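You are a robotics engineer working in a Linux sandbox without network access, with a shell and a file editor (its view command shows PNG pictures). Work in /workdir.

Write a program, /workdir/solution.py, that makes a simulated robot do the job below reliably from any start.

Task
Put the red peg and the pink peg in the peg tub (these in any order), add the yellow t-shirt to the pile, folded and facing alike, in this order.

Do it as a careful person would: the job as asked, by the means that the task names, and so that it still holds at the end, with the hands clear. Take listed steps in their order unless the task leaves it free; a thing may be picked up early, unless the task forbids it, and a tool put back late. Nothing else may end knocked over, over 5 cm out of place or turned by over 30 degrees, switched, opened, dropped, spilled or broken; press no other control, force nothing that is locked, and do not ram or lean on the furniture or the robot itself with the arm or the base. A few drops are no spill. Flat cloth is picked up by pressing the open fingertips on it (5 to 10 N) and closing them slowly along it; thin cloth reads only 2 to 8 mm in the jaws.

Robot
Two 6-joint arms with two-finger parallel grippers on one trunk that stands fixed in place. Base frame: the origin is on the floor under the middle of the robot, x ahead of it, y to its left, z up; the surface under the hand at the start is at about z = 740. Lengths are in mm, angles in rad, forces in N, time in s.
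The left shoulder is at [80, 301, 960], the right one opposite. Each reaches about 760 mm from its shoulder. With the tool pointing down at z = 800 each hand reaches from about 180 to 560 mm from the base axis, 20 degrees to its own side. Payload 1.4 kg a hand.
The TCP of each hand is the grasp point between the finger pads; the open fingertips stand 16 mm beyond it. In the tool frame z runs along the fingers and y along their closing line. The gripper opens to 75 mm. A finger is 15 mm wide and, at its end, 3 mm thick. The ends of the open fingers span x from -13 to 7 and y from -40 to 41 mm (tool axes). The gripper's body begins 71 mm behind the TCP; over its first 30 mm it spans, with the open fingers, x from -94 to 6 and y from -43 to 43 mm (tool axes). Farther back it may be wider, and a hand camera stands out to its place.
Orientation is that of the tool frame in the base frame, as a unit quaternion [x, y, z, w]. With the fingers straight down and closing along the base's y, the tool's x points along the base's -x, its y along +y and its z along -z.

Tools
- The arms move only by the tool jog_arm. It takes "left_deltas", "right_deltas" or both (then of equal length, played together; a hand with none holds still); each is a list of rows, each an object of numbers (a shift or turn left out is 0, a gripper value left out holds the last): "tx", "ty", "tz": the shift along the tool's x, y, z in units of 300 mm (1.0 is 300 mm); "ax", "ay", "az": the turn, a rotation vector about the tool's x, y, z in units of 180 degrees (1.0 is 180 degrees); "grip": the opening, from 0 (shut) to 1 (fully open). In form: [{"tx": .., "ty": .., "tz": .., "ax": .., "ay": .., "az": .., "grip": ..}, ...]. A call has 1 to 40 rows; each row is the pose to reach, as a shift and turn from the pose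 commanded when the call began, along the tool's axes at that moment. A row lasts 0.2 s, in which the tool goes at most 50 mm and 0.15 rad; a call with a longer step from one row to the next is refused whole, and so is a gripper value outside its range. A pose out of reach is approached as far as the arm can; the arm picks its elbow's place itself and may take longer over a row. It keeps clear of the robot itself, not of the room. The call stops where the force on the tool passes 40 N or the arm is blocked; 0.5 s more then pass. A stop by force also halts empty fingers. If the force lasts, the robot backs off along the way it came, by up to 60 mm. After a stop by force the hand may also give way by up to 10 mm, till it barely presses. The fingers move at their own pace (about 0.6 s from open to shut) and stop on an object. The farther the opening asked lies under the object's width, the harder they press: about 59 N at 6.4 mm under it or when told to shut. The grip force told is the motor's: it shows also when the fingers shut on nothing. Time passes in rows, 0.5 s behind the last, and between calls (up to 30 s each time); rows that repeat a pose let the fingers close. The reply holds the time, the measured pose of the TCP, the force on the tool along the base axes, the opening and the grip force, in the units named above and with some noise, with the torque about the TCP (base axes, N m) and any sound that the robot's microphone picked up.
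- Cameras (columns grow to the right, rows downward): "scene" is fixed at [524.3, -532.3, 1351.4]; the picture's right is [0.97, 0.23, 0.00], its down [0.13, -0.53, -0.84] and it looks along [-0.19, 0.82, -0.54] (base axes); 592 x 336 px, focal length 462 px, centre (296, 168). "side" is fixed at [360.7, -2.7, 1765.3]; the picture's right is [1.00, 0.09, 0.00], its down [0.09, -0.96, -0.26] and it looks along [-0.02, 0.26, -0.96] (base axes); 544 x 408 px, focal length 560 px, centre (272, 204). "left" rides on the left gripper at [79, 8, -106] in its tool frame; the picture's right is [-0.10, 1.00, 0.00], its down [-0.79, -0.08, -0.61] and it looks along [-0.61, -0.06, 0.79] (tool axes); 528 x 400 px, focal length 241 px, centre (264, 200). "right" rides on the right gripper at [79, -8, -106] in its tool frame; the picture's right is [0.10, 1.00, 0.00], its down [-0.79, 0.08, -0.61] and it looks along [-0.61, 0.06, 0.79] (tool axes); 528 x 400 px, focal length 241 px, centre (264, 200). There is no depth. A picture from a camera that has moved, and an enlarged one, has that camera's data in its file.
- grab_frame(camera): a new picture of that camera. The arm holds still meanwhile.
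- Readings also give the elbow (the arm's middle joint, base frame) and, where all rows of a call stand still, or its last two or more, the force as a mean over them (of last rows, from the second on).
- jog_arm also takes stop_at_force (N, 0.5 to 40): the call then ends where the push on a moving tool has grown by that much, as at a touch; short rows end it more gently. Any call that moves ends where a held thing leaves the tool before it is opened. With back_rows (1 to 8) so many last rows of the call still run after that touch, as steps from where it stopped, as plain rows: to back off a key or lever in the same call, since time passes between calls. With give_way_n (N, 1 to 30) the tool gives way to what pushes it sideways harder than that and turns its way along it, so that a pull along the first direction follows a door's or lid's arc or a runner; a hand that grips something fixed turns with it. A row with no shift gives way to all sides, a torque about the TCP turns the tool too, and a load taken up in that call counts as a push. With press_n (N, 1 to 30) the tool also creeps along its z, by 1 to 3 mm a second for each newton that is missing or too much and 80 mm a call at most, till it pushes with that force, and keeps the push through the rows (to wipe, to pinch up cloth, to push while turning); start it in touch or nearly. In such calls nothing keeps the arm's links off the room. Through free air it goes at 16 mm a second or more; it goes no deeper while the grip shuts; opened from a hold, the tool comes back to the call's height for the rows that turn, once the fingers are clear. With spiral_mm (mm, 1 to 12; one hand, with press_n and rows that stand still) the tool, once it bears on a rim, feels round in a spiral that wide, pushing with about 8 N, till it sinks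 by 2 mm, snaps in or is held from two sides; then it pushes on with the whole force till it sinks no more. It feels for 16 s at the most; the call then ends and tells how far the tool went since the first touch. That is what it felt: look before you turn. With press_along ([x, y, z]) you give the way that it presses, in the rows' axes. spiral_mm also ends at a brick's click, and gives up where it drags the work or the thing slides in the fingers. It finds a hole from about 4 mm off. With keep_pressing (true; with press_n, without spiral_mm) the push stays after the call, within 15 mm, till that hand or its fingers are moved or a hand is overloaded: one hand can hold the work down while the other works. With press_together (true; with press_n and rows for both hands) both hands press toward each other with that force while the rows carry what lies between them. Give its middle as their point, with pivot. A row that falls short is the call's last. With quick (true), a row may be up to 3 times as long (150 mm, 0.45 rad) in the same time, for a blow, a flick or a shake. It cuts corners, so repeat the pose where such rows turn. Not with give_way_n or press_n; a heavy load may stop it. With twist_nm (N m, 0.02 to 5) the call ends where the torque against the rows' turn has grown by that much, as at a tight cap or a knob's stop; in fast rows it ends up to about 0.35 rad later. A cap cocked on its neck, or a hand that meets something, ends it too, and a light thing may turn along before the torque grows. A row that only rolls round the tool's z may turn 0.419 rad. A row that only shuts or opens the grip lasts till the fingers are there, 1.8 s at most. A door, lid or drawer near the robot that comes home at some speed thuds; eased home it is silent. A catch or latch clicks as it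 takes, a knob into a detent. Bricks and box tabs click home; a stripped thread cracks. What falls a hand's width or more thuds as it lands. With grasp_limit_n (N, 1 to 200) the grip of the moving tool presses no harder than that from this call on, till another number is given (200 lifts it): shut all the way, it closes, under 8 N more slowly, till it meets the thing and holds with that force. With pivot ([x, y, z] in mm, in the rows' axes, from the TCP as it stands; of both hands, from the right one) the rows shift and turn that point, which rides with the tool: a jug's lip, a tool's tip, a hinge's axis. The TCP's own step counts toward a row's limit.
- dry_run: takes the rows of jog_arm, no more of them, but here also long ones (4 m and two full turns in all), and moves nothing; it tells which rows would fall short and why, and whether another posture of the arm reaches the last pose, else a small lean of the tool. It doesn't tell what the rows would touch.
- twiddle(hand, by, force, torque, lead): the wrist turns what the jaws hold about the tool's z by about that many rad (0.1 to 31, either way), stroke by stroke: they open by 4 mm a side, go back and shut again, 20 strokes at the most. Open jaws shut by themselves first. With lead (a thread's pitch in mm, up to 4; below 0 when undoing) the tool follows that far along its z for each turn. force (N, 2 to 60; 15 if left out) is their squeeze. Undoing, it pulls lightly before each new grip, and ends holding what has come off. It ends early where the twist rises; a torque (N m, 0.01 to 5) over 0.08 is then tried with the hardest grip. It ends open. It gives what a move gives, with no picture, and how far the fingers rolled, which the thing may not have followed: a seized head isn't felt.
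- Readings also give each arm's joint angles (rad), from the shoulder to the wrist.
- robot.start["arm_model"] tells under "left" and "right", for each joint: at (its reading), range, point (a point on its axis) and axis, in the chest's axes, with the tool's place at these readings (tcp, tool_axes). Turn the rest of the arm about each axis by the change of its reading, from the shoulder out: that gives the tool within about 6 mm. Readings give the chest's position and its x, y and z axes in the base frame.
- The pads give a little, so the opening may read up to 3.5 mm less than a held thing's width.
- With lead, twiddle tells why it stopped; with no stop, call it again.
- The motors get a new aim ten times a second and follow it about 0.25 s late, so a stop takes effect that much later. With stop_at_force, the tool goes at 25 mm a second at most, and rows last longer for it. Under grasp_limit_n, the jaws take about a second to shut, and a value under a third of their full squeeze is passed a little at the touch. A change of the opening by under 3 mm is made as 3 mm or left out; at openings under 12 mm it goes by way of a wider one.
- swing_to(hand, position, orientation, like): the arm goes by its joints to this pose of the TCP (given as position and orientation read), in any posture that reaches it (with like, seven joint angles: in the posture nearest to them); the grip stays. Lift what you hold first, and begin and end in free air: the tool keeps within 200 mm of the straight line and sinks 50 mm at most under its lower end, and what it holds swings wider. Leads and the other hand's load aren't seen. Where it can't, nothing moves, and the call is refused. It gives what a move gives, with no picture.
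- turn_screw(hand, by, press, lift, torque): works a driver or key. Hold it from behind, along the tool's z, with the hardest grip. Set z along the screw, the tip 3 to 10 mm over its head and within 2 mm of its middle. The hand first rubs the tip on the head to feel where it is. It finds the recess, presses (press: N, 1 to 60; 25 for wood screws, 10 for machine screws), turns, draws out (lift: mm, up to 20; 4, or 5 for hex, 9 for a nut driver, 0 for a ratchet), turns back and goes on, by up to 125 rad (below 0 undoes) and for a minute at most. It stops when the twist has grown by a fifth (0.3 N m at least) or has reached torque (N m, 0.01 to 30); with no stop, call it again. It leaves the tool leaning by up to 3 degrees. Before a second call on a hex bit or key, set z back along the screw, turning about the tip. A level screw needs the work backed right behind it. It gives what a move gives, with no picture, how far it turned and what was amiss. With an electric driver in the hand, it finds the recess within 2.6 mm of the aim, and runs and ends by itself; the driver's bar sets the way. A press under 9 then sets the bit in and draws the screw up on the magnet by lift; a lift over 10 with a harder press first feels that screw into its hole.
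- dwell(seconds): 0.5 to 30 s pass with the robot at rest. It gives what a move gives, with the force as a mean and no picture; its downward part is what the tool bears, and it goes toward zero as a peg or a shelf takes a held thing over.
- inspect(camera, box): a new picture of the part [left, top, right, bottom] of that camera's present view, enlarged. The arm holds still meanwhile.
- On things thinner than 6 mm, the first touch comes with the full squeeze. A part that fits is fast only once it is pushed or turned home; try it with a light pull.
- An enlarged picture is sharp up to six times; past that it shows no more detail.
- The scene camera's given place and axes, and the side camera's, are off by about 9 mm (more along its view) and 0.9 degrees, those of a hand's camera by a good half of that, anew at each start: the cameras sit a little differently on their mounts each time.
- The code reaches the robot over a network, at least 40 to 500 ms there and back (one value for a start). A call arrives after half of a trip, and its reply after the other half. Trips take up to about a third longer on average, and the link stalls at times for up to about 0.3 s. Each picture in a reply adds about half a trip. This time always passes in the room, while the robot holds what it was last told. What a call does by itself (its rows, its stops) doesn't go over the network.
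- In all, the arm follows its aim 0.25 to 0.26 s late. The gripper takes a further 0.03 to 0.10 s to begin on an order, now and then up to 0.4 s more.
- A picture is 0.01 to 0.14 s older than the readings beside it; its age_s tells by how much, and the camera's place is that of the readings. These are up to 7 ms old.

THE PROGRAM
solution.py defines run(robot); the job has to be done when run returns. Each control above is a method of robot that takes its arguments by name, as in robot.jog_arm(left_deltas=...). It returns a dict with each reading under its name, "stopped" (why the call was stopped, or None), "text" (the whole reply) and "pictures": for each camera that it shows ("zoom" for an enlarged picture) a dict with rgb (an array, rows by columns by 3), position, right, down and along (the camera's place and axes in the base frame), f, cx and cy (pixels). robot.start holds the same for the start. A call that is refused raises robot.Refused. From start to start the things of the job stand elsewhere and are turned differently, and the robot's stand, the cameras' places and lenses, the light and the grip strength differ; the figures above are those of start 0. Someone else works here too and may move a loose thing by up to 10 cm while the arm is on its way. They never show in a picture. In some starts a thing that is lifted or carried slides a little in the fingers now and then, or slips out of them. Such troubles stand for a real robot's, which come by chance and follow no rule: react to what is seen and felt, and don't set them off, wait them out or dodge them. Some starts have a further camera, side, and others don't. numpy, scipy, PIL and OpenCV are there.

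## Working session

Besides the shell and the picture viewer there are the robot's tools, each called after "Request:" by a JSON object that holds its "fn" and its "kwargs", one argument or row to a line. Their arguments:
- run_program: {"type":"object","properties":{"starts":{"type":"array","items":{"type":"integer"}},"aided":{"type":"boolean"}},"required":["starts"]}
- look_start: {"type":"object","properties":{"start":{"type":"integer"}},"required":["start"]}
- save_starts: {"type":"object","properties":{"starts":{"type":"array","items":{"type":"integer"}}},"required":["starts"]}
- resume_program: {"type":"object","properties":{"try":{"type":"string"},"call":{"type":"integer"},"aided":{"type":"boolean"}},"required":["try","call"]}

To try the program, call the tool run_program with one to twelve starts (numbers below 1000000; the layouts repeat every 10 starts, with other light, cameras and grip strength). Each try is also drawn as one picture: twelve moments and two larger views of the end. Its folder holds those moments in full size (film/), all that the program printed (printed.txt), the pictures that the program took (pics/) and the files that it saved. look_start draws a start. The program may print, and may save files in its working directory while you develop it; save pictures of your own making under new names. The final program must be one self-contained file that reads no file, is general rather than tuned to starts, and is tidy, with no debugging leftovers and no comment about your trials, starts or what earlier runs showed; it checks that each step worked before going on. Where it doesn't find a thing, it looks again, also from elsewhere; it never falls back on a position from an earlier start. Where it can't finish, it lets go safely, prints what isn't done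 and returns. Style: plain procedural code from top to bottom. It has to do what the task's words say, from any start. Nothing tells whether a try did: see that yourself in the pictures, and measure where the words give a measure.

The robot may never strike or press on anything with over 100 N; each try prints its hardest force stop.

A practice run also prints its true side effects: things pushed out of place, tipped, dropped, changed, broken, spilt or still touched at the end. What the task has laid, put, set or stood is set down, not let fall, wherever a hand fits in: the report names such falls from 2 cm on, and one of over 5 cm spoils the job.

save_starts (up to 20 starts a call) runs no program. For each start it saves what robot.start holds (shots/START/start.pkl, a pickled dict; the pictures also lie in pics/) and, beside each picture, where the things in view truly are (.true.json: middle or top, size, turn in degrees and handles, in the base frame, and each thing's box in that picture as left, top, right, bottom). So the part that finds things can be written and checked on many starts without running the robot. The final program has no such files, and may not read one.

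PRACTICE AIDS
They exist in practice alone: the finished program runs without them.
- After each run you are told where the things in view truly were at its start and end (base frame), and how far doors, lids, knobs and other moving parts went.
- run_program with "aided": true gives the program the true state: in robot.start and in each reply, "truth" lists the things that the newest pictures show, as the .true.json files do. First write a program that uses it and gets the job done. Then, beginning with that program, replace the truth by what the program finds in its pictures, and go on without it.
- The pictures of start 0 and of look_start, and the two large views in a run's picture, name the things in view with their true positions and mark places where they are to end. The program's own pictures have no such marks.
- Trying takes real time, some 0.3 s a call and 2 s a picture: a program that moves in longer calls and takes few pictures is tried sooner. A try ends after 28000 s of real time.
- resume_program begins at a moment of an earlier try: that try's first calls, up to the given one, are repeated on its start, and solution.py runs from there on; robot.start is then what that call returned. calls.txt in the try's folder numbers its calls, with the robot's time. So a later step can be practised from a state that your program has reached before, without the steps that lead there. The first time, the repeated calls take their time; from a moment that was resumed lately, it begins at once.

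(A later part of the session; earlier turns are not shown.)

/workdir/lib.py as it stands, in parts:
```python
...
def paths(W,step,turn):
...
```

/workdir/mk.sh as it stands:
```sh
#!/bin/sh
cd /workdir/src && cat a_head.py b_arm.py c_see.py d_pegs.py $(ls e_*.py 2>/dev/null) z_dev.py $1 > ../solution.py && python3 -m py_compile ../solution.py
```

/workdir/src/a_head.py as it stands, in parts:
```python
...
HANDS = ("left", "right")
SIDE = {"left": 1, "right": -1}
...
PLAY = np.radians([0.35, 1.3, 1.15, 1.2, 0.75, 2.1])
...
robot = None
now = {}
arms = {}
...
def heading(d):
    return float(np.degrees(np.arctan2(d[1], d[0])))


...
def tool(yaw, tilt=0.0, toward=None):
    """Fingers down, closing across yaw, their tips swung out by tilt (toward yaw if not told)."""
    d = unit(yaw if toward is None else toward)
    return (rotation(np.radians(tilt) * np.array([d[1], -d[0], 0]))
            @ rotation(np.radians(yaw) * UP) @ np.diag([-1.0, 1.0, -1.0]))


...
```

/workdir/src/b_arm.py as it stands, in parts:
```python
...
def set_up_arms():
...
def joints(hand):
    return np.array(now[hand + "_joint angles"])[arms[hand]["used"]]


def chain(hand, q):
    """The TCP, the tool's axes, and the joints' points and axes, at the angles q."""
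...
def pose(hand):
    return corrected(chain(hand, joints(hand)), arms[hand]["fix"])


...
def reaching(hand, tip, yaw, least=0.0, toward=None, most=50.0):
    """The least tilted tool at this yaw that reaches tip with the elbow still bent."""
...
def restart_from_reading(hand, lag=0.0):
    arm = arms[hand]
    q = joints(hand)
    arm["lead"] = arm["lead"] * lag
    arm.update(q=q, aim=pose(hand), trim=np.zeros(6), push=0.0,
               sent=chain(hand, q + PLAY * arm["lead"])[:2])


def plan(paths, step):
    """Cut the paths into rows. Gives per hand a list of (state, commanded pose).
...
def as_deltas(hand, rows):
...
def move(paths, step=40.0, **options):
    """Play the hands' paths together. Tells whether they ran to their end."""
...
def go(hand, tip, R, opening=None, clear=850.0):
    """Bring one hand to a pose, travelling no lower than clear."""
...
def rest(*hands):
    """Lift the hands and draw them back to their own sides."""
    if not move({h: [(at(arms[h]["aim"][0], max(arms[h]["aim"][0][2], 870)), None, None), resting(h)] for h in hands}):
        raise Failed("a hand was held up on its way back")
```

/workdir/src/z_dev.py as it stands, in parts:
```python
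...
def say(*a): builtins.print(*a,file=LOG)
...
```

```bash
cd /workdir && head -c 2500 runs/011_start22/calls.txt; echo; cat runs/011_start22/printed.txt | head; ls runs/010_start0 | head; head -c 1500 runs/010_start0/log.txt; ls t*.py; head -50 e8.py
```

```text
1 3.0 s jog_arm
2 5.3 s jog_arm
3 6.5 s dwell
4 6.8 s grab_frame
5 10.2 s jog_arm
6 11.6 s dwell
7 11.8 s grab_frame
8 15.8 s jog_arm
9 17.1 s dwell
10 17.4 s grab_frame
11 19.6 s jog_arm
12 20.9 s dwell
13 21.1 s grab_frame
14 25.1 s jog_arm
15 26.4 s dwell
16 26.7 s grab_frame
17 30.1 s jog_arm
18 32.5 s jog_arm
19 33.8 s dwell
20 34.1 s grab_frame
21 37.5 s jog_arm
22 38.8 s dwell
23 39.1 s grab_frame
24 43.1 s jog_arm
25 44.4 s dwell
26 44.7 s grab_frame
27 47.2 s jog_arm
28 48.5 s dwell
29 48.8 s grab_frame
30 52.9 s jog_arm
31 54.2 s dwell
32 54.5 s grab_frame
33 58.5 s jog_arm
34 62.0 s jog_arm
35 63.2 s dwell
36 63.5 s grab_frame
37 67.4 s jog_arm
38 68.7 s dwell
39 69.0 s grab_frame
40 69.5 s dry_run
41 71.3 s jog_arm
42 72.3 s jog_arm
43 73.3 s jog_arm
44 74.3 s jog_arm
45 75.6 s dwell
46 76.0 s grab_frame
47 78.2 s jog_arm
48 80.6 s jog_arm
49 82.2 s jog_arm
50 87.1 s jog_arm
51 88.4 s dwell
52 88.7 s grab_frame
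53 91.3 s jog_arm
54 92.6 s jog_arm
55 93.6 s jog_arm
56 94.6 s jog_arm
57 96.6 s jog_arm
58 99.4 s jog_arm
59 101.6 s jog_arm
60 103.0 s dwell
61 103.2 s grab_frame
62 107.3 s jog_arm
63 108.6 s dwell
64 108.9 s grab_frame
65 109.4 s dry_run
66 111.4 s jog_arm
67 112.4 s jog_arm
68 113.4 s jog_arm
69 114.5 s jog_arm
70 115.8 s dwell
71 116.1 s grab_frame
72 118.0 s jog_arm
73 119.2 s dwell
74 119.5 s grab_frame
75 120.0 s dry_run
76 121.7 s jog_arm
77 122.6 s jog_arm
78 123.7 s jog_arm
79 124.7 s jog_arm
80 126.0 s dwell
81 126.2 s grab_frame
82 128.1 s jog_arm
83 129.4 s dwell
84 129.7 s grab_frame
85 130.2 s dry_run
86 131.8 s jog_arm
87 132.8 s jog_arm
88 133.8 s jog_arm
89 134.8 s jog_arm
90 136.1 s dwell
91 136.4 s grab_frame
92 138.2 s jog_arm
93 139.5 s dwell
94 139.8 s grab_frame
95 140.4 s dry_run
96 142.0 s jog_arm
97 143.0 s jog_arm
98 144.0 s jog_arm
99 145.0 s jog_arm
100 146.3 s dwell
101 146.6 s grab_frame
102 148.4 s jog_arm
103 149.7 s dwell
104 150.0 s grab_frame
105 151.9 s jog_arm
106 153.1 s dwell
107 153.5 s grab_frame
108 154.1 s dry_run
109 155.7 s jog_arm
110 156.7 s jog_arm
111 157.7 s jog_arm
112 158.7 s jog_arm
113 160.0 s dwell
114 160.3 s grab_frame
115 162.2 s jog_arm
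116 163.5 s dwell
117 163.8 s grab_frame
118 164.3 s dry_run
119 165.9 s jog_arm
120 166.9 s jog_arm
121 167.9 s jog_arm
122 168.9 s jog_arm
123 170.2 s dwell
124 170.5 s grab_frame
125 172.4 s jog_arm
126 173.7 s dwell
127 174.0 s grab_frame
128 174.6 s dry_run
129 176.2 s jog_arm
130 177.2 s jog_arm
131 178.2 s jog_arm
132 179.3 s jog_arm
1
cal.pkl
calls.txt
film
film.png
log.txt
pics
printed.txt
solution.py
start t=0.0 real=0  | l [337 324 934] F[ 0  0 -1] w75.0 | r [270  -4 935] F[-1  0  0] w75.0
away t=2.2 real=2  | l [197 520 949] F[-5 -6 -5] w75.0 | r [ 209 -319  951] F[5 0 2] w75.0
v0 t=4.7 real=4  | l [290 250 996] F[-6  2 -4] w75.0 | r [ 207 -322  951] F[5 3 2] w75.0
v1 t=7.8 real=8  | l [409 205 996] F[-8  4 -5] w0.0 | r [ 207 -322  951] F[5 2 2] w75.0
v2 t=10.9 real=11  | l [302 105 978] F[ 6 -4  4] w40.0 | r [ 207 -321  951] F[5 2 2] w75.0
v3 t=14.5 real=14  | l [488 297 958] F[-8  0 -2] w75.0 | r [ 206 -321  951] F[5 2 2] w75.0
v4 t=19.5 real=20  | l [419   6 946] F[11 -7  4] w0.0 | r [ 206 -322  950] F[4 1 2] w75.0
v5 t=22.7 real=23  | l [549 276 803] F[-9  0  1] w40.0 | r [ 206 -322  950] F[4 0 1] w75.0
v6 t=24.8 real=25  | l [538 108 825] F[ 0 -1 -4] w75.0 | r [ 206 -322  950] F[4 1 1] w75.0
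v7 t=27.8 real=29  | l [ 278 -102  805] F[-4  8  1] w0.0 | r [ 206 -322  950] F[4 1 0] w75.0
v8 t=30.2 real=32  | l [279 129 799] F[ 6 -3 -3] w40.0 | r [ 205 -322  950] F[4 2 1] w75.0
v9 t=35.5 real=37  | l [348 195 900] F[-8  0 -3] w75.0 | r [ 205 -322  950] F[3 0 1] w75.0
v10 t=38.2 real=41  | l [330 323 899] F[-9 -3 -3] w0.0 | r [ 205 -322  950] F[3 0 1] w75.0
v11 t=40.9 real=44  | l [393 446 949] F[-8 -3 -3] w40.0 | r [ 205 -322  950] F[ 3  1 -1] w75.0
v12 t=43.2 real=47  | l [ 311  249 1002] F[ 4 -1  4] w75.0 | r [ 205 -322  950] F[3 1 1] w75.0
away t=45.9 real=50  | l [200 513 949] F[-3 -6 -4] w75.0 | r [ 204 -322  950] F[4 0 2] w75.0
v0 t=48.0 real=52  | l [200 514 949] t1.py
t10.py
t2.py
t3.py
t4.py
t5.py
t6.py
t7.py
t8.py
t9.py
def run(robot):
    init(robot); D=[]
    views=[(300,250,1000,-20,15,None),(420,200,1000,-90,17,None),(300,100,980,-20,20,None),(500,300,960,-100,20,None),(420,0,960,30,20,None),
           (560,280,800,15,25,15),(550,100,850,-15,35,None),(280,-100,800,-48,27,-48),(270,130,800,-88,30,-88),(350,200,900,60,10,None),(330,330,900,0,0,0),(400,450,950,-60,10,None),(300,250,1000,-20,15,None)]
    go(robot,'away',left=[((200,520,950),tool(20),75)],right=[((200,-320,950),tool(0),75)])
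    for h,q in (('left',1),('right',-1)):
        for k,(x,y,z,yaw,tilt,td) in enumerate(views):
            p=np.array([x,y if q>0 else 130-y,z])
            R=tool(q*yaw,tilt,radial(h,p) if td is None else q*td)
            go(robot,f'v{k}',step=35,turn=.12,**{h:[(p,R,(75,0,40)[k%3])]})
            r=robot.grab_frame(camera=h)
            D.append((h,{k:v for k,v in S['r'].items() if k not in('pictures','truth','text')},r['pictures'][h]))
        go(robot,'away',step=35,turn=.12,left=[((200,520,950),tool(20),75)],right=[((200,-320,950),tool(0),75)])
    pickle.dump((robot.start,D),open('cal.pkl','wb'))
```

```bash
cd /workdir && grep -A3 -h "dq" runs/011_start26/log.txt | cut -c1-170 | head -50; cat t7.py t8.py | head -120
```

```text
     dq [ 0.23  0.13 -0.24  0.77  0.14  0.28] lead [ 1.  1.  1. -1.  1. -1.] [-0.17, 0.08, -0.08]
  main:787 t=137.1 r=141 |l [328 367 742] e[-2 -1  1] F[-2  1  7] w30.0 
     dq [ 0.23  0.13 -0.24  0.77  0.25  0.28] lead [ 1.  1.  1. -1.  1. -1.] [-0.01, 0.05, -0.1]
  main:787 t=137.9 r=142 |l [328 367 742] e[-2 -1  1] F[0 1 7] w30.0 
     dq [ 0.23  0.13 -0.18  0.77  0.25  0.28] lead [ 1.  1.  1. -1.  1. -1.] [-0.04, 0.03, -0.07]
  main:787 t=138.7 r=143 |l [328 367 741] e[-2 -1  0] F[-5 -2 10] w29.8 
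     dq [ 0.23  0.24 -0.24  0.77  0.25  0.28] lead [ 1.  1.  1. -1.  1. -1.] [-0.03, -0.07, -0.12]
  main:789 t=139.8 r=145 |l [339 369 790] e[9 1 0] F[-1  2 -3] w30.0 
  go:312 t=142.6 r=148 |l [511 449 755] e[-9 -3 -3] F[1 0 3] w30.0 
  settle:300 t=143.4 r=149 |l [517 452 755] e[-3 -1 -3] F[-9 -5  4] w30.0 
--
     dq [-0.02  0.54 -1.1   0.39 -0.29 -0.35] lead [-1.  1.  1. -1. -1. -1.] [-0.02, 0.15, 0.11]
  main:787 t=148.2 r=156 |l [524 454 741] e[4 1 0] F[-5 -3  6] w30.0 
     dq [-0.02  0.54 -1.1   0.39 -0.29 -0.35] lead [-1.  1.  1. -1. -1. -1.] [0.03, 0.12, 0.1]
  main:787 t=149.0 r=157 |l [523 454 741] e[3 1 0] F[-2 -2  7] w29.8 
     dq [-0.07  0.59 -1.1   0.39 -0.29 -0.47] lead [-1.  1.  1. -1. -1. -1.] [0.05, 0.19, 0.15]
  main:787 t=149.8 r=158 |l [523 454 741] e[3 1 0] F[-5 -3  8] w29.8 
     dq [-0.07  0.59 -1.1   0.39 -0.29 -0.47] lead [-1.  1.  1. -1. -1. -1.] [0.11, 0.15, 0.14]
  main:789 t=151.1 r=159 |l [523 453 784] e[ 3  0 -6] F[ 0 -1 -4] w30.0 
  go:312 t=155.3 r=162 |l [410 363 756] e[-10   0  -2] F[1 1 3] w30.0 
  settle:300 t=156.2 r=163 |l [415 363 753] e[-5  0 -5] F[-7 -3  3] w30.0 
--
     dq [ 0.24 -0.46 -0.4  -0.11  0.19  0.02] lead [ 1.   1.   1.  -1.  -0.2 -1. ] [0.04, 0.1, -0.06]
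  main:787 t=161.0 r=169 |l [425 363 743] e[5 1 2] F[-2  0  5] w30.0 
     dq [ 0.24 -0.17 -0.4  -0.4   0.19 -0.09] lead [ 1.   1.   1.  -1.  -0.2 -1. ] [0.04, 0.13, -0.04]
  main:787 t=161.8 r=169 |l [425 363 742] e[5 0 1] F[-5  0  5] w30.0 
     dq [ 0.24 -0.06 -0.4  -0.4   0.19  0.02] lead [ 1.   1.   1.  -1.  -0.2 -1. ] [-0.08, 0.09, -0.04]
  main:787 t=162.7 r=170 |l [425 363 742] e[5 0 1] F[-3  2  8] w30.0 
     dq [ 0.36 -0.06 -0.4  -0.51  0.19  0.02] lead [ 1.   1.   1.  -1.  -0.2 -1. ] [-0.04, 0.16, -0.08]
  main:789 t=163.7 r=171 |l [425 362 789] e[ 5 -1 -1] F[-2  1 -3] w30.0 
  rest:323 t=167.9 r=176 |l [270 356 930] e[ 0 -4  0] F[8 1 1] w30.0 
import pickle,json,sys,numpy as np,cv2
from see import *
from rect import proj
from kin import Arm,J
np.set_printoptions(precision=1,suppress=True,linewidth=220)
HALF=np.array([(0,166.5),(265,166.5),(251,204),(341,259),(402,156),(440,68),(450,53),(439,33),(435,0)])
def outline(H): return np.r_[H[:-1]*[1,-1],H[::-1]]
def rv(v): return cv2.Rodrigues(np.asarray(v,float))[0]
def tips(pics,r,h):
    v=np.max([cv2.GaussianBlur(p['rgb'].max(2).astype('f4'),(0,0),.7)/np.percentile(p['rgb'].max(2),80) for p in pics],0)
    R=Rot.from_quat(r[h+'_orientation']).as_matrix(); w=r[h+'_grip_width']
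    T=np.array([[5.5,-w/2-1.5,16],[5.5,w/2+1.5,16]]); out=[]
    for a,b in zip(*proj(pics[0],np.array(r[h+'_position'])+T@R.T)):
        a,b=int(a)-25,int(b)-25; c=v[b:b+55,a:a+50]; m=c<(np.percentile(c,3)+np.percentile(c,80))/2
        n,cc,st,_=cv2.connectedComponentsWithStats(m.astype('u1')); k=1+st[1:,4].argmax(); y,x=np.nonzero(cc==k)
        out.append((a+x[y<=y.min()+1].mean()+.5,b+y.min()))
    return T,np.array(out)
class View:
    def __init__(s,arm,h,r,p,px):
        s.h=h; s.p=p; s.px=px; q=np.array(r[h+'_joint angles'])[J]; _,_,s.P,s.A=arm.fk(q); s.q=q
        s.tcp=np.array(r[h+'_position']); s.R=Rot.from_quat(r[h+'_orientation']).as_matrix()
        s.cp=(np.array(p['position'])-s.tcp)@s.R; s.cR=s.R.T@np.array([p['right'],p['down'],p['along']]).T
        s.lev=np.cross(s.A,(s.tcp+s.R@[10,0,-100])-s.P)[:,2]/100
        s.d=np.c_[(px-[p['cx'],p['cy']])/p['f'],np.ones(len(px))]
    def hand(s,x,mode):
        dq=x[:6]+(x[12:18]*s.lev if mode==1 else x[12:18]*np.tanh(s.lev*4) if mode==2 else x[12:18]*s.lev+x[18:24]*s.dir if mode==3 else 0)
        return s.tcp+dq@np.cross(s.A,s.tcp-s.P),rv(dq@s.A)@s.R
    def cam(s,x,mode):
        t,R=s.hand(x,mode); return t+R@(s.cp+x[9:12]),R@rv(x[6:9])@s.cR
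    def ground(s,x,mode):
        c,R=s.cam(x,mode); d=s.d@R.T; t=(742-c[2])/np.minimum(d[:,2],-.05)
        return c[:2]+d[:,:2]*t[:,None],t*np.linalg.norm(d,axis=1)**2/np.sqrt(np.maximum(-d[:,2],.05)*np.linalg.norm(d,axis=1))
def solve(res,x,sig,its=(20,10,5,3,2,2,2)):
    for sc in its:
        e,f=res(x); Jm=np.array([np.concatenate(res(x+np.eye(len(x))[i]*sig[i]*.02))-np.r_[e,f] for i in range(len(x))]).T/.02
        w=np.r_[.1/(1+(e/sc)**2)/sc**2*4,np.ones(len(f))]
        x=x-sig*np.linalg.solve(Jm.T@(Jm*w[:,None])+np.eye(len(x)),Jm.T@(w*np.r_[e,f])+x/sig)
    return x
def load(st):
    start,D=pickle.load(open(f'runs/010_start{st}/cal.pkl','rb'))
    t=[t for t in start['truth'] if 'yellow' in t['name']][0]; o=np.array([259.5,t['neck'][1]]); V=[]; T={}
    for h in ('left','right'):
        arm=Arm(start['arm_model'][h]); w=white(start['pictures'][h]); E=[(r,p) for hh,r,p in D if hh==h]; prev=None
        T[h]=tips([p for r,p in E[::3]],E[0][0],h)
        for r,p in E:
            L=label(p,w); px=edge_px(L); g,d=back(p,px); px=px[(np.abs(off(g,outline(HALF)+o))<15+.12*d)&(g[:,1]>o[1]-275)&(d<650)]; px=px[::max(1,len(px)//80)]
            v=View(arm,h,r,p,px); v.dir=np.sign(v.q-prev) if prev is not None else np.zeros(6); prev=v.q; V.append(v)
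    return o,V,T
N=24
def fit(o,V,T,mode,free=True,known=False):
    def res(x,each=False):
        X={'left':x[:N],'right':x[N:2*N]}; s=x[2*N:2*N+3]; poly=outline(HALF+x[2*N+3:].reshape(-1,2))@rv([0,0,s[2]])[:2,:2].T+o+s[:2]
        e=[]; f=[]
        for v in V:
            g,d=v.ground(X[v.h],mode); e.append(off(g,poly)/(d+100)*400)
        for h in X:
            v=[v for v in V if v.h==h][0]; d=(T[h][0]-v.cp-X[h][9:12])@(rv(X[h][6:9])@v.cR)
            f.append((d[:,:2]/d[:,2:]*v.p['f']+[v.p['cx'],v.p['cy']]-T[h][1]).ravel()/1.)
        return e if each else (np.concatenate(e),np.concatenate(f))
    sig=np.r_[np.tile(np.r_[[.015]*3,[.04]*3,[.008]*3,[4]*3,[.003]*3,[.02]*3,[.005]*6],2),[.1,.1,1e-4] if known else [30,30,.1],[3 if free else .01]*HALF.size]
    sig[2*N+3]=.01; sig[-1]=.01
    x=solve(res,np.zeros(len(sig)),sig); return x,res(x,True),res(x)[1]
if __name__=='__main__':
  for st in (0,3,4,7):
    o,V,T=load(st)
    for mode in (0,1,2,3):
        x,e,f=fit(o,V,T,mode)
        print(st,mode,'shirt',x[2*N:2*N+3]*[1,1,57.3],'rms',np.mean([np.abs(a).clip(0,6).mean() for a in e]).round(2),np.array([np.median(np.abs(a)) for a in e]))
        if mode in(1,3):
            for k in (0,N): print('      dq',np.degrees(x[k:k+6]),'mr',np.degrees(x[k+6:k+9]),'mt',x[k+9:k+12],'g',np.degrees(x[k+12:k+18]).round(2).tolist(),np.degrees(x[k+18:k+24]))
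        if mode==1: print('      ',(HALF+x[2*N+3:].reshape(-1,2)).round().astype(int).tolist(),f)
import pickle,numpy as np
from kin import Arm,J,tool as tl
from scipy.spatial.transform import Rotation as Rot
np.set_printoptions(precision=2,suppress=True,linewidth=220)
TIP=np.array([3.,0,16]); BASE={'left':np.array([60.,300]),'right':np.array([60.,-300])}
views=[(300,250,1000,-20,15,None),(420,200,1000,-90,17,None),(300,100,980,-20,20,None),(500,300,960,-100,20,None),(420,0,960,30,20,None),
           (560,280,800,15,25,15),(550,100,850,-15,35,None),(280,-100,800,-48,27,-48),(270,130,800,-88,30,-88),(350,200,900,60,10,None),(330,330,900,0,0,0),(400,450,950,-60,10,None),(300,250,1000,-20,15,None)]
for st in (0,3,7):
    start,D=pickle.load(open(f'runs/010_start{st}/cal.pkl','rb'))
    for h,q in (('left',1),('right',-1)):
        arm=Arm(start['arm_model'][h]); E=[r for hh,r,p in D if hh==h]; prev=None; rows=[]
        for (x,y,z,yaw,tilt,td),r in zip(views,E):
            p=np.array([x,y if q>0 else 130-y,z],float); d=p[:2]-BASE[h]
            R=tl(np.radians(q*yaw),np.radians(tilt),np.arctan2(d[1],d[0]) if td is None else np.radians(q*td)); p=p-R@TIP
            qq=np.array(r[h+'_joint angles'])[J]; pp,RR,P,A=arm.fk(qq); Rr=Rot.from_quat(r[h+'_orientation']).as_matrix()
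            e=np.r_[p-r[h+'_position'],Rot.from_matrix(R@Rr.T).as_rotvec()]
            dq=np.linalg.solve(np.r_[np.cross(A,pp-P).T,A.T],e)
            if prev is not None and st==0: print(h,'err',e[:3].round(0),'dq',np.degrees(dq),'moved',np.degrees(qq-prev).round(0),'model',(pp-r[h+'_position']).round(1))
            if prev is not None: rows.append(np.r_[np.degrees(dq),np.sign(qq-prev)])
            prev=qq
        rows=np.array(rows); print(st,h,'fric',np.array([np.polyfit(rows[:,6+i],rows[:,i],1) for i in range(6)]).T)
print(arm.rng, arm.pt, arm.ax, arm.at)
print('----')
for st in (0,3,4,7):
    start,D=pickle.load(open(f'runs/010_start{st}/cal.pkl','rb'))
    h='left';q=1
    arm=Arm(start['arm_model'][h]); E=[r for hh,r,p in D if hh==h]; DQ=[];T=[];G=[]
    for (x,y,z,yaw,tilt,td),r in zip(views,E):
        p=np.array([x,y,z],float); d=p[:2]-BASE[h]
        R=tl(np.radians(q*yaw),np.radians(tilt),np.arctan2(d[1],d[0]) if td is None else np.radians(q*td)); p=p-R@TIP
        qq=np.array(r[h+'_joint angles'])[J]; pp,RR,P,A=arm.fk(qq); Rr=Rot.from_quat(r[h+'_orientation']).as_matrix()
        e=np.r_[p-r[h+'_position'],Rot.from_matrix(R@Rr.T).as_rotvec()]; Jm=np.r_[np.cross(A,pp-P).T,A.T]
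        DQ.append(np.linalg.solve(Jm,e)); T.append(Jm.T@np.r_[r[h+'_force'],1000*np.array(r[h+'_torque'])]/1000); G.append(Jm[2,1])
    DQ=np.array(DQ);T=np.array(T)
    print(st,'K',np.array([np.polyfit(DQ[:,i],T[:,i],1)[0] for i in range(6)]),'corr',np.array([np.corrcoef(DQ[:,i],T[:,i])[0,1] for i in range(6)]),'|dq|',np.degrees(np.median(np.abs(DQ),0)))
    o=np.argsort(G); print('  j2',np.array(G)[o].round(0),np.degrees(DQ[o,1]),'\n  j3',np.degrees(DQ[o,2]))
```

```bash
cd /workdir && cat > src/x2.py <<'EOF'
def raw(hand,qs):
    rows=[dict(sent=chain(hand,q)[:2],opening=40.) for q in qs]
    now.update(robot.jog_arm(**{hand+'_deltas':as_deltas(hand,rows)})); arms[hand]['sent']=rows[-1]['sent']
    return joints(hand)
def main():
    set_up_arms(); rest(*HANDS); D=[]
    h='left'
    for tip,R in (((290,280,860),tool(0)),((700,480,900),tool(90,40,15))):
        go(h,np.array(tip,float),R,40.); q0=arms[h]['q'].copy(); L=[]
        seq=list(np.arange(0,3.1,.5))+list(np.arange(2.5,-3.1,-.5))+list(np.arange(-2.5,3.1,.5))+[0]
        sc=np.radians([.4,1,-1,1,.7,1.4])
        for a in seq:
            q=raw(h,[q0+a*sc]); L.append(np.r_[a,np.degrees(q-q0),now[h+'_force']]); say(L[-1].round(2))
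        for k in range(3):
            now.update(robot.dwell(seconds=1)); say('dwell',np.degrees(joints(h)-q0).round(2))
        for amp,n,rep in ((1.6,6,2),(-1.6,6,2),(1.6,8,1),(-1.6,8,1),(2,10,1),(-2,10,1),(1.4,4,2),(-1.4,4,2)):
            raw(h,[q0+np.sign(amp)*-2*sc])
            qs=[q0+PLAY*np.sign(sc)*amp*(1-.7*i/n)*(-1)**i for i in range(n) for _ in range(rep)]+[q0]
            try:
                q=raw(h,qs); say('dither',amp,n,rep,np.degrees(q-q0).round(2),(pose(h)[0]-tip).round(1))
            except Exception as e: say(str(e)[:100])
        restart_from_reading(h); arms[h]['sent']=chain(h,q0)[:2]
EOF
./mk.sh x2.py && echo ok
```

```text
ok
```

Request:
{"fn": "run_program", "kwargs": {
  "starts": [0,22,26]
}}

```text
start 0: the program ran to its end; ended at 123 s after 105 calls; force stops 0; side effects: none; picture: runs/012_start0/film.png
truly, at the start (base frame, mm): red peg middle [286.0, 262.0, 748.0], turned -32.0 degrees; peg tub middle [622.0, 402.0, 757.0], turned -75.0 degrees; pink peg middle [454.0, 266.0, 748.0], turned -16.0 degrees; yellow t-shirt middle [491.0, 50.0, 742.0], its own corners (two of the hem, then the upper outer ends) [[259.0, -117.0, 742.0], [260.0, 216.0, 742.0], [606.0, 302.0, 743.0], [606.0, -203.0, 743.0]], the middle of its top edge [694.0, 50.0, 742.0], 100% lying open; folded blue t-shirt middle [376.0, 452.0, 771.0], turned -88.0 degrees; folded white t-shirt middle [374.0, 456.0, 750.0], turned -91.0 degrees; side panel middle [285.0, -345.0, 768.0], turned -90.0 degrees; side panel middle [337.0, -345.0, 768.0], turned -90.0 degrees; green roof middle [425.0, -341.0, 750.0], turned -90.0 degrees
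truly, at the end (base frame, mm): red peg middle [286.0, 262.0, 748.0], turned -32.0 degrees; peg tub middle [622.0, 402.0, 757.0], turned -75.0 degrees; pink peg middle [454.0, 266.0, 748.0], turned -16.0 degrees; yellow t-shirt middle [491.0, 50.0, 742.0], its own corners (two of the hem, then the upper outer ends) [[259.0, -117.0, 742.0], [260.0, 216.0, 742.0], [606.0, 302.0, 743.0], [606.0, -203.0, 743.0]], the middle of its top edge [694.0, 50.0, 742.0], 100% lying open; side panel middle [285.0, -345.0, 768.0], turned -90.0 degrees; side panel middle [337.0, -345.0, 768.0], turned -90.0 degrees; long bench middle [295.0, -500.0, 749.0], turned -90.0 degrees; green roof middle [425.0, -341.0, 750.0], turned -90.0 degrees; long bench middle [295.0, -615.0, 749.0], turned -90.0 degrees; floor board middle [548.0, -445.0, 779.0], turned -90.0 degrees; folded blue t-shirt middle [376.0, 452.0, 771.0], turned -88.0 degrees; folded white t-shirt middle [374.0, 456.0, 750.0], turned -91.0 degrees; driver seat middle [295.0, -710.0, 757.0], turned -90.0 degrees

start 22: the program ran to its end; ended at 138 s after 105 calls; force stops 0; side effects: none; picture: runs/012_start22/film.png
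truly, at the start (base frame, mm): red peg middle [305.0, 283.0, 748.0], turned 0.0 degrees; peg tub middle [717.0, 515.0, 757.0], turned -89.0 degrees; pink peg middle [313.0, 244.0, 748.0], turned -3.0 degrees; yellow t-shirt middle [491.0, 50.0, 742.0], its own corners (two of the hem, then the upper outer ends) [[259.0, -117.0, 742.0], [260.0, 216.0, 742.0], [606.0, 302.0, 743.0], [606.0, -203.0, 743.0]], the middle of its top edge [694.0, 50.0, 742.0], 100% lying open; folded blue t-shirt middle [401.0, 462.0, 771.0], turned -86.0 degrees; folded white t-shirt middle [402.0, 468.0, 750.0], turned -89.0 degrees; side panel middle [285.0, -345.0, 768.0], turned -90.0 degrees; side panel middle [337.0, -345.0, 768.0], turned -90.0 degrees
truly, at the end (base frame, mm): red peg middle [305.0, 283.0, 748.0], turned 0.0 degrees; peg tub middle [717.0, 515.0, 757.0], turned -89.0 degrees; pink peg middle [313.0, 244.0, 748.0], turned -3.0 degrees; yellow t-shirt middle [491.0, 50.0, 742.0], its own corners (two of the hem, then the upper outer ends) [[259.0, -117.0, 742.0], [260.0, 216.0, 742.0], [606.0, 302.0, 743.0], [606.0, -203.0, 743.0]], the middle of its top edge [694.0, 50.0, 742.0], 100% lying open; side panel middle [285.0, -345.0, 768.0], turned -90.0 degrees; side panel middle [337.0, -345.0, 768.0], turned -90.0 degrees; long bench middle [295.0, -500.0, 749.0], turned -90.0 degrees; green roof middle [425.0, -341.0, 750.0], turned -90.0 degrees; folded blue t-shirt middle [401.0, 462.0, 771.0], turned -86.0 degrees; long bench middle [295.0, -615.0, 749.0], turned -90.0 degrees; folded white t-shirt middle [402.0, 468.0, 750.0], turned -89.0 degrees; floor board middle [548.0, -445.0, 779.0], turned -90.0 degrees; driver seat middle [295.0, -710.0, 757.0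], turned -90.0 degrees

start 26: the program ran to its end; ended at 120 s after 105 calls; force stops 0; side effects: none; picture: runs/012_start26/film.png
truly, at the start (base frame, mm): red peg middle [276.0, 341.0, 748.0], turned -11.0 degrees; peg tub middle [609.0, 493.0, 757.0], turned -164.0 degrees; pink peg middle [375.0, 341.0, 748.0], turned 0.0 degrees; yellow t-shirt middle [441.0, 150.0, 742.0], its own corners (two of the hem, then the upper outer ends) [[210.0, -17.0, 742.0], [210.0, 316.0, 742.0], [556.0, 402.0, 743.0], [556.0, -103.0, 743.0]], the middle of its top edge [644.0, 150.0, 742.0], 100% lying open; folded blue t-shirt middle [351.0, 541.0, 771.0], turned -90.0 degrees; folded white t-shirt middle [349.0, 543.0, 750.0], turned -93.0 degrees; side panel middle [287.0, -245.0, 768.0], turned -90.0 degrees; side panel middle [235.0, -245.0, 768.0], turned -90.0 degrees; green roof middle [375.0, -241.0, 750.0], turned -90.0 degrees
truly, at the end (base frame, mm): red peg middle [276.0, 341.0, 748.0], turned -11.0 degrees; peg tub middle [609.0, 493.0, 757.0], turned -164.0 degrees; pink peg middle [375.0, 341.0, 748.0], turned 0.0 degrees; yellow t-shirt middle [441.0, 150.0, 742.0], its own corners (two of the hem, then the upper outer ends) [[210.0, -17.0, 742.0], [210.0, 316.0, 742.0], [556.0, 402.0, 743.0], [556.0, -103.0, 743.0]], the middle of its top edge [644.0, 150.0, 742.0], 100% lying open; long bench middle [245.0, -400.0, 749.0], turned -90.0 degrees; side panel middle [287.0, -245.0, 768.0], turned -90.0 degrees; side panel middle [235.0, -245.0, 768.0], turned -90.0 degrees; long bench middle [245.0, -515.0, 749.0], turned -90.0 degrees; green roof middle [375.0, -241.0, 750.0], turned -90.0 degrees; floor board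 middle [498.0, -345.0, 779.0], turned -90.0 degrees; driver seat middle [245.0, -610.0, 757.0], turned -90.0 degrees; windscreen frame middle [245.0, -665.0, 768.0], turned -90.0 degrees; folded blue t-shirt middle [351.0, 541.0, 771.0], turned -90.0 degrees; folded white t-shirt middle [349.0, 543.0, 750.0], turned -93.0 degrees; leaflet middle [643.0, -510.0, 873.0], turned -90.0 degrees
```

```bash
cd /workdir && tail -n +5 runs/012_start22/log.txt | cut -c1-120; grep dither runs/012_start0/log.txt runs/012_start26/log.txt | cut -d: -f2
```

```text
[ 1.    0.45  0.55 -0.16  0.17  0.15  1.29 -5.8   1.   -1.6 ]
[ 1.5   0.45  0.55 -0.44  0.46  0.15  1.29 -6.4   0.6  -1.9 ]
[ 2.    0.62  0.66 -0.44  0.57  0.44  1.8  -7.4   1.5  -0.6 ]
[ 2.5   0.62  1.35 -1.24  1.49  0.84  2.38 -8.    2.6  -1.3 ]
[ 3.    0.73  1.75 -1.76  1.83  1.01  3.12 -5.8   2.3  -0.7 ]
[ 2.5   0.85  1.87 -1.76  1.83  1.12  3.29 -6.5   2.2  -0.4 ]
[ 2.    0.85  1.87 -1.88  1.83  1.12  3.18 -1.9   0.9  -0.4 ]
[ 1.5   0.73  1.87 -1.88  1.77  1.12  3.12  1.6  -0.2   0.1 ]
[ 1.    0.62  1.75 -1.88  1.66  1.01  2.61  4.7  -1.4   0.8 ]
[ 0.5   0.45  1.75 -1.76  1.66  0.95  1.69  6.4  -1.3   0.  ]
[ 0.    0.33  1.75 -1.13  1.37  0.95  1.    7.4  -2.3   0.5 ]
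[-0.5   0.1   0.95 -0.27  0.34  0.61  0.31  7.9  -2.   -0.3 ]
[-1.    0.1   0.55  0.13 -0.12  0.55 -0.2   7.8  -1.6  -0.5 ]
[-1.5  -0.07 -0.14  0.65 -0.35  0.15 -1.    7.9  -2.9  -0.4 ]
[-2.   -0.35 -0.66  1.16 -0.86 -0.25 -1.81  7.3  -1.6   0.  ]
[-2.5  -0.7  -0.88  1.45 -1.44 -0.88 -2.49  7.6  -2.9  -0.9 ]
[-3.   -0.7  -1.34  1.96 -1.84 -1.   -3.01  8.4  -1.4  -0.5 ]
[-2.5  -0.7  -1.46  2.14 -1.95 -1.   -3.18  7.3  -1.7  -0.2 ]
[-2.   -0.58 -1.46  2.14 -1.95 -0.88 -3.12  1.1   0.2  -1.5 ]
[-1.5  -0.58 -1.46  2.14 -1.95 -0.88 -3.01  0.   -0.3  -0.9 ]
[-1.   -0.58 -1.34  2.14 -1.84 -0.88 -2.49 -3.7   0.3  -1.9 ]
[-0.5  -0.47 -1.34  1.73 -1.66 -0.77 -1.98 -6.8   0.8  -1.  ]
[ 0.   -0.35 -1.17  1.28 -1.15 -0.77 -1.29 -7.5   1.5  -1.5 ]
[ 0.5  -0.3  -0.25  0.53 -0.63 -0.65 -0.49 -6.5   2.1  -1.  ]
[ 1.   -0.07 -0.14  0.36 -0.23 -0.25  0.49 -7.    2.6  -1.2 ]
[ 1.5   0.05  0.32 -0.33  0.34 -0.19  0.83 -6.8   1.7  -1.1 ]
[ 2.    0.45  0.66 -0.67  0.74  0.44  1.92 -7.4   1.7  -1.4 ]
[ 2.5   0.73  1.35 -1.47  1.54  0.84  2.72 -7.7   2.5  -1.2 ]
[ 3.    0.85  1.52 -1.53  1.77  1.12  3.29 -7.3   1.6  -1.6 ]
[ 0.    0.51  1.75 -1.13  1.37  0.84  1.52  8.1  -2.9  -0.2 ]
dwell [ 0.51  1.64 -0.96  1.09  0.84  1.12]
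dwell [ 0.51  1.64 -0.96  1.09  0.84  1.12]
dwell [ 0.51  1.64 -0.84  1.09  0.84  1.12]
dither 1.6 6 2 [ 0.05  0.26  0.24 -0.12 -0.08 -0.32] [-1.5 -0.1 -1.9]
dither -1.6 6 2 [ 0.1   0.15  0.24 -0.12  0.21  0.09] [-1.3  0.3 -1.4]
dither 1.6 8 1 [ 0.05 -0.25  0.36 -0.35 -0.25 -0.09] [-0.4 -0.9 -0.5]
dither -1.6 8 1 [ 0.33  0.95 -0.27  0.34  0.44  0.2 ] [-1.4 -0.  -2.4]
row 2 steps farther than a row can; nothing moved
row 2 steps farther than a row can; nothing moved
dither 1.4 4 2 [-0.07  0.15  0.13 -0.12 -0.19  0.03] [-0.6 -0.3 -1.1]
dither -1.4 4 2 [ 0.22  0.15 -0.04  0.17  0.21  0.09] [-0.8 -0.2 -0.3]
  go:312 t=72.6 r=72 |l [706 482 911] e[ 6  2 11] F[-13  -5  -2] w39.9 
[ 0.    0.02  1.23 -0.7   1.28 -0.12  0.83  4.4   0.   -0.1 ]
[ 0.5   0.07  0.48 -0.47  0.31 -0.12  0.77 -8.5  -3.   -1.9 ]
[  1.     0.19   0.48  -0.3    0.31  -0.12   0.83 -12.6   -3.5   -2.1 ]
[  1.5    0.3    0.31  -0.99   0.82  -0.     0.94 -13.4   -4.7    0.  ]
[ 2.    0.47  0.83 -0.02  1.    0.57  1.74 -7.6  -2.   -2.5 ]
[  2.5    0.7    0.6   -1.1    1.23   1.09   2.43 -10.8   -2.5   -0.2 ]
[ 3.    0.82  1.69 -1.68  2.31  1.2   3.46 -0.3   2.3   0.5 ]
[ 2.5   0.82  1.63 -1.51  2.31  1.2   3.35  3.2   2.1   1.4 ]
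[ 2.    0.7   2.38 -0.3   2.03  1.09  3.23 11.    4.    0.5 ]
[ 1.5   0.59  1.8  -1.22  1.4   0.97  2.83 10.1   3.5   1.2 ]
[ 1.    0.59  2.49  0.61  1.    0.97  2.37 14.1   5.6  -0.1 ]
[ 0.5   0.47  1.23  0.21  0.02  0.86  1.63 -1.9  -1.7  -1.4 ]
[ 0.    0.47  1.52  1.7  -0.09  0.86  1.17 16.5   5.9   0.3 ]
[-0.5   0.07  1.    0.1  -0.38  0.4   0.14 12.1   4.3   0.5 ]
[-1.    0.07  0.2   0.61 -0.89  0.4  -0.55 -3.5  -2.9  -2.1 ]
[-1.5  -0.1   0.6   0.33 -0.49 -0.   -1.24  8.2   2.4  -0.9 ]
[-2.   -0.5   0.03  2.1  -1.18 -0.63 -1.92  4.9   1.6  -1.9 ]
[-2.5  -0.5  -0.6   2.62 -1.58 -0.69 -2.33 15.2   5.1   0.1 ]
[-3.   -0.73 -1.18  3.82 -2.61 -0.92 -3.13 16.8   5.2   0.5 ]
[-2.5  -0.73 -1.52  4.4  -3.01 -0.92 -3.24 -0.6  -0.1  -3.4 ]
[-2.   -0.73 -1.92  3.71 -2.9  -0.92 -3.13 -1.5  -2.2  -2.3 ]
[-1.5  -0.5  -1.98  3.48 -3.01 -0.92 -3.13 -8.6  -3.2  -3.5 ]
[-1.   -0.5  -2.09  2.68 -2.33 -0.81 -2.55 -4.5  -2.3  -1.5 ]
[ -0.5   -0.39  -2.32   1.59  -1.7   -0.81  -1.64 -14.8   -5.6   -0.7 ]
[ 0.   -0.39 -1.18  1.99 -0.38 -0.69 -1.18  4.1   2.7   2.2 ]
[ 0.5  -0.1  -1.58  2.28 -0.78 -0.35 -0.26 -6.7  -0.5  -0.2 ]
[  1.     0.07  -1.18   0.73  -1.01  -0.23   0.54 -15.1   -4.6   -1.  ]
[ 1.5   0.19 -0.6  -0.02  0.08 -0.12  0.94 -8.8  -2.8   0.5 ]
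[ 2.    0.42  1.52 -0.7   1.8   0.46  1.63  5.8   4.3   1.4 ]
[ 2.5   0.7   1.52  0.5   1.28  0.86  2.55  5.2   2.9  -0.6 ]
[ 3.    0.88  1.29  0.61  1.11  1.26  3.23 -5.4  -1.7  -1.6 ]
[ 0.    0.59  1.23 -0.19  1.    0.97  1.34  9.    1.8  -0.3 ]
dwell [ 0.47  1.29 -0.47  1.11  0.86  0.83]
dwell [ 0.47  1.29 -0.42  1.11  0.86  0.83]
dwell [ 0.42  1.29 -0.42  1.11  0.86  0.83]
dither 1.6 6 2 [ 0.07 -0.49  0.73 -0.78  0.17 -0.03] [1.2 0.1 2.3]
dither -1.6 6 2 [ 0.19 -1.41  2.1  -1.53  0.28  0.25] [ 1.4 -1.   5. ]
dither 1.6 8 1 [-0.1  -1.29  1.82 -1.01 -0.23 -0.15] [-0.6  0.3  4.5]
dither -1.6 8 1 [0.3  1.8  0.1  0.48 0.46 0.25] [ -3.1  -3.4 -22.2]
row 2 steps farther than a row can; nothing moved
row 2 steps farther than a row can; nothing moved
dither 1.4 4 2 [-0.21  0.31 -0.02  0.08 -0.4  -0.26] [-1.2  0.9 -3.4]
dither -1.4 4 2 [ 0.07  0.71 -1.28  1.23  0.28  0.14] [-1.4 -0.5 -2.5]
dither 1.6 6 2 [ 0.12 -0.06  0.2   0.18  0.15 -0.07] [-1.9  0.2 -0.3]
dither -1.6 6 2 [ 0.12 -0.06  0.6  -0.11  0.21  0.21] [-3.2  0.2 -1.8]
dither 1.6 8 1 [ 0.06 -0.23  0.71 -0.45 -0.08  0.1 ] [-2.1 -0.4 -1.8]
dither -1.6 8 1 [ 0.06  0.57 -0.2   0.29  0.21  0.1 ] [-1.   0.4 -1.3]
dither 1.4 4 2 [ 0.06  0.05  0.2  -0.11 -0.08 -0.07] [-0.9 -0.4 -0.9]
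dither -1.4 4 2 [ 0.12 -0.06  0.2  -0.05  0.15  0.33] [-0.9 -0.2 -0.5]
dither 1.6 6 2 [ 0.04 -0.27  1.33 -0.52  0.07 -0.36] [-1.7 -0.8 -5. ]
dither -1.6 6 2 [ 0.1  -0.39  1.33 -0.52  0.07  0.39] [-0.9 -1.4 -3.4]
dither 1.6 8 1 [-0.07 -0.16  0.98 -0.46 -0.22 -0.13] [-1.2 -0.2 -3.7]
dither -1.6 8 1 [ 0.1   0.24  0.01 -0.06  0.41 -0.02] [-0.   0.1 -3. ]
dither 1.4 4 2 [-0.07 -0.39  1.61 -0.64 -0.1  -0.24] [-2.2 -0.2 -5.2]
dither -1.4 4 2 [ 0.1   0.01  0.7  -0.52  0.18  0.39] [ 0.3 -0.6 -3.6]
dither 1.6 6 2 [-0.01 -0.06  0.47 -0.21  0.03 -0.15] [-1.9  0.4 -1.5]
dither -1.6 6 2 [ 0.11  0.28  0.19 -0.09  0.2   0.14] [-1.2  0.2 -1.7]
dither 1.6 8 1 [-0.01 -0.23  0.59 -0.61 -0.08 -0.03] [-0.6 -0.1 -1.5]
dither -1.6 8 1 [ 0.16  0.74 -0.22  0.31  0.2   0.14] [-1.3 -0.  -1.8]
dither 1.4 4 2 [-0.24  0.34  0.19 -0.44 -0.2  -0.26] [ 0.2  0.5 -2.2]
dither -1.4 4 2 [ 0.11  0.34 -0.1   0.08  0.2   0.25] [-0.3  0.  -0.9]
dither 1.6 6 2 [-0.28  0.2   0.87 -0.71 -0.1  -0.23] [-1.2  2.8 -6.5]
dither -1.6 6 2 [-0.17 -0.72  0.7  -0.36 -0.1  -0.23] [-0.7  1.6  4.1]
dither 1.6 8 1 [-0.05 -0.61  0.19 -0.08 -0.21 -0.23] [0.  0.  5.7]
dither -1.6 8 1 [ 0.06 -0.72  3.85 -1.39  0.19  0.05] [ -5.   -2.  -15.1]
dither 1.4 4 2 [-0.28 -1.01 -0.5  -0.48 -0.21 -0.41] [ 2.5  3.9 16. ]
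dither -1.4 4 2 [ 0.06 -0.61  2.08 -1.11  0.19  0.05] [-1.2 -0.6 -4.9]
```

```bash
cd /workdir && cat > src/x2.py <<'EOF'
def main():
    global PLAY
    set_up_arms(); rest(*HANDS); D=[]
    rng=np.random.default_rng(int(robot.start['left_position'][0]*10))
    P0=PLAY.copy()
    for k in range(130):
        PLAY=P0*(k//10%2)
        step=rng.choice([6,12,25,40]); paths={}
        for h,s in SIDE.items():
            p,R=arms[h]['aim']
            for _ in range(200):
                d=rng.normal(size=3); 
                if rng.random()<.5: d=np.array([0,0,rng.choice([-1,1])])+d*.05
                t=p+d/np.linalg.norm(d)*step*rng.uniform(3,6)
                if not(280<t[0]<640 and 170<s*t[1]<450 and 830<t[2]<980): continue
                try: R=reaching(h,t,heading(-R[:2,0]) if rng.random()<.7 else heading(-R[:2,0])*.8+rng.normal()*step/2,10); break
                except Failed: pass
            else: t=p
            paths[h]=[(t,R,40.)]
        try: rows=plan(paths,step)
        except Failed: continue
        q0={h:joints(h) for h in HANDS}; a0={h:arms[h]['q'] for h in HANDS}; l0={h:arms[h]['lead'] for h in HANDS}
        ok=move(paths,step)
        for h in HANDS: D.append(dict(h=h,ok=ok,ff=k//10%2,step=step,q0=q0[h],a0=a0[h],l0=l0[h],qs=np.array([r['q'] for r in rows[h]]),lead=np.array([r['lead'] for r in rows[h]]),q=joints(h),e=pose(h)[0]-paths[h][0][0],tip=paths[h][0][0]))
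        pickle.dump(D,open('moves.pkl','wb'))
EOF
./mk.sh x2.py && echo ok
```

```text
ok
```

Request:
{"fn": "run_program", "kwargs": {
  "starts": [0,22,26],
  "aided": true
}}

```text
start 0: the program ran to its end; ended at 238 s after 131 calls; force stops 0; side effects: none; picture: runs/013_start0/film.png
truly, at the start (base frame, mm): red peg middle [286.0, 262.0, 748.0], turned -32.0 degrees; peg tub middle [622.0, 402.0, 757.0], turned -75.0 degrees; pink peg middle [454.0, 266.0, 748.0], turned -16.0 degrees; yellow t-shirt middle [491.0, 50.0, 742.0], its own corners (two of the hem, then the upper outer ends) [[259.0, -117.0, 742.0], [260.0, 216.0, 742.0], [606.0, 302.0, 743.0], [606.0, -203.0, 743.0]], the middle of its top edge [694.0, 50.0, 742.0], 100% lying open; folded blue t-shirt middle [376.0, 452.0, 771.0], turned -88.0 degrees; folded white t-shirt middle [374.0, 456.0, 750.0], turned -91.0 degrees; side panel middle [285.0, -345.0, 768.0], turned -90.0 degrees; side panel middle [337.0, -345.0, 768.0], turned -90.0 degrees; green roof middle [425.0, -341.0, 750.0], turned -90.0 degrees
truly, at the end (base frame, mm): red peg middle [286.0, 262.0, 748.0], turned -32.0 degrees; peg tub middle [622.0, 402.0, 757.0], turned -75.0 degrees; pink peg middle [454.0, 266.0, 748.0], turned -16.0 degrees; yellow t-shirt middle [491.0, 50.0, 742.0], its own corners (two of the hem, then the upper outer ends) [[259.0, -117.0, 742.0], [260.0, 216.0, 742.0], [606.0, 302.0, 743.0], [606.0, -203.0, 743.0]], the middle of its top edge [694.0, 50.0, 742.0], 100% lying open; floor board middle [548.0, -445.0, 779.0], turned -90.0 degrees; leaflet middle [693.0, -610.0, 873.0], turned -90.0 degrees; folded blue t-shirt middle [376.0, 452.0, 771.0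], turned -88.0 degrees; folded white t-shirt middle [374.0, 456.0, 750.0], turned -91.0 degrees

start 22: the program ran to its end; ended at 258 s after 131 calls; force stops 0; side effects: none; picture: runs/013_start22/film.png
truly, at the start (base frame, mm): red peg middle [305.0, 283.0, 748.0], turned 0.0 degrees; peg tub middle [717.0, 515.0, 757.0], turned -89.0 degrees; pink peg middle [313.0, 244.0, 748.0], turned -3.0 degrees; yellow t-shirt middle [491.0, 50.0, 742.0], its own corners (two of the hem, then the upper outer ends) [[259.0, -117.0, 742.0], [260.0, 216.0, 742.0], [606.0, 302.0, 743.0], [606.0, -203.0, 743.0]], the middle of its top edge [694.0, 50.0, 742.0], 100% lying open; folded blue t-shirt middle [401.0, 462.0, 771.0], turned -86.0 degrees; folded white t-shirt middle [402.0, 468.0, 750.0], turned -89.0 degrees; side panel middle [285.0, -345.0, 768.0], turned -90.0 degrees; side panel middle [337.0, -345.0, 768.0], turned -90.0 degrees
truly, at the end (base frame, mm): red peg middle [305.0, 283.0, 748.0], turned 0.0 degrees; peg tub middle [717.0, 515.0, 757.0], turned -89.0 degrees; pink peg middle [313.0, 244.0, 748.0], turned -3.0 degrees; yellow t-shirt middle [491.0, 50.0, 742.0], its own corners (two of the hem, then the upper outer ends) [[259.0, -117.0, 742.0], [260.0, 216.0, 742.0], [606.0, 302.0, 743.0], [606.0, -203.0, 743.0]], the middle of its top edge [694.0, 50.0, 742.0], 100% lying open; side panel middle [337.0, -345.0, 768.0], turned -90.0 degrees; side panel middle [285.0, -345.0, 768.0], turned -90.0 degrees; long bench middle [295.0, -500.0, 749.0], turned -90.0 degrees; green roof middle [425.0, -341.0, 750.0], turned -90.0 degrees; folded blue t-shirt middle [401.0, 462.0, 771.0], turned -86.0 degrees; folded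 white t-shirt middle [402.0, 468.0, 750.0], turned -89.0 degrees; floor board middle [548.0, -445.0, 779.0], turned -90.0 degrees; leaflet middle [693.0, -610.0, 873.0], turned -90.0 degrees

start 26: the program ran to its end; ended at 227 s after 131 calls; force stops 0; side effects: none; picture: runs/013_start26/film.png
truly, at the start (base frame, mm): red peg middle [276.0, 341.0, 748.0], turned -11.0 degrees; peg tub middle [609.0, 493.0, 757.0], turned -164.0 degrees; pink peg middle [375.0, 341.0, 748.0], turned 0.0 degrees; yellow t-shirt middle [441.0, 150.0, 742.0], its own corners (two of the hem, then the upper outer ends) [[210.0, -17.0, 742.0], [210.0, 316.0, 742.0], [556.0, 402.0, 743.0], [556.0, -103.0, 743.0]], the middle of its top edge [644.0, 150.0, 742.0], 100% lying open; folded blue t-shirt middle [351.0, 541.0, 771.0], turned -90.0 degrees; folded white t-shirt middle [349.0, 543.0, 750.0], turned -93.0 degrees; side panel middle [287.0, -245.0, 768.0], turned -90.0 degrees; side panel middle [235.0, -245.0, 768.0], turned -90.0 degrees; green roof middle [375.0, -241.0, 750.0], turned -90.0 degrees
truly, at the end (base frame, mm): red peg middle [276.0, 341.0, 748.0], turned -11.0 degrees; peg tub middle [609.0, 493.0, 757.0], turned -164.0 degrees; pink peg middle [375.0, 341.0, 748.0], turned 0.0 degrees; yellow t-shirt middle [441.0, 150.0, 742.0], its own corners (two of the hem, then the upper outer ends) [[210.0, -17.0, 742.0], [210.0, 316.0, 742.0], [556.0, 402.0, 743.0], [556.0, -103.0, 743.0]], the middle of its top edge [644.0, 150.0, 742.0], 100% lying open; side panel middle [287.0, -245.0, 768.0], turned -90.0 degrees; green roof middle [375.0, -241.0, 750.0], turned -90.0 degrees; floor board middle [498.0, -345.0, 779.0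], turned -90.0 degrees; folded blue t-shirt middle [351.0, 541.0, 771.0], turned -90.0 degrees; leaflet middle [650.0, -509.0, 873.0], turned -91.0 degrees; folded white t-shirt middle [349.0, 543.0, 750.0], turned -93.0 degrees
```

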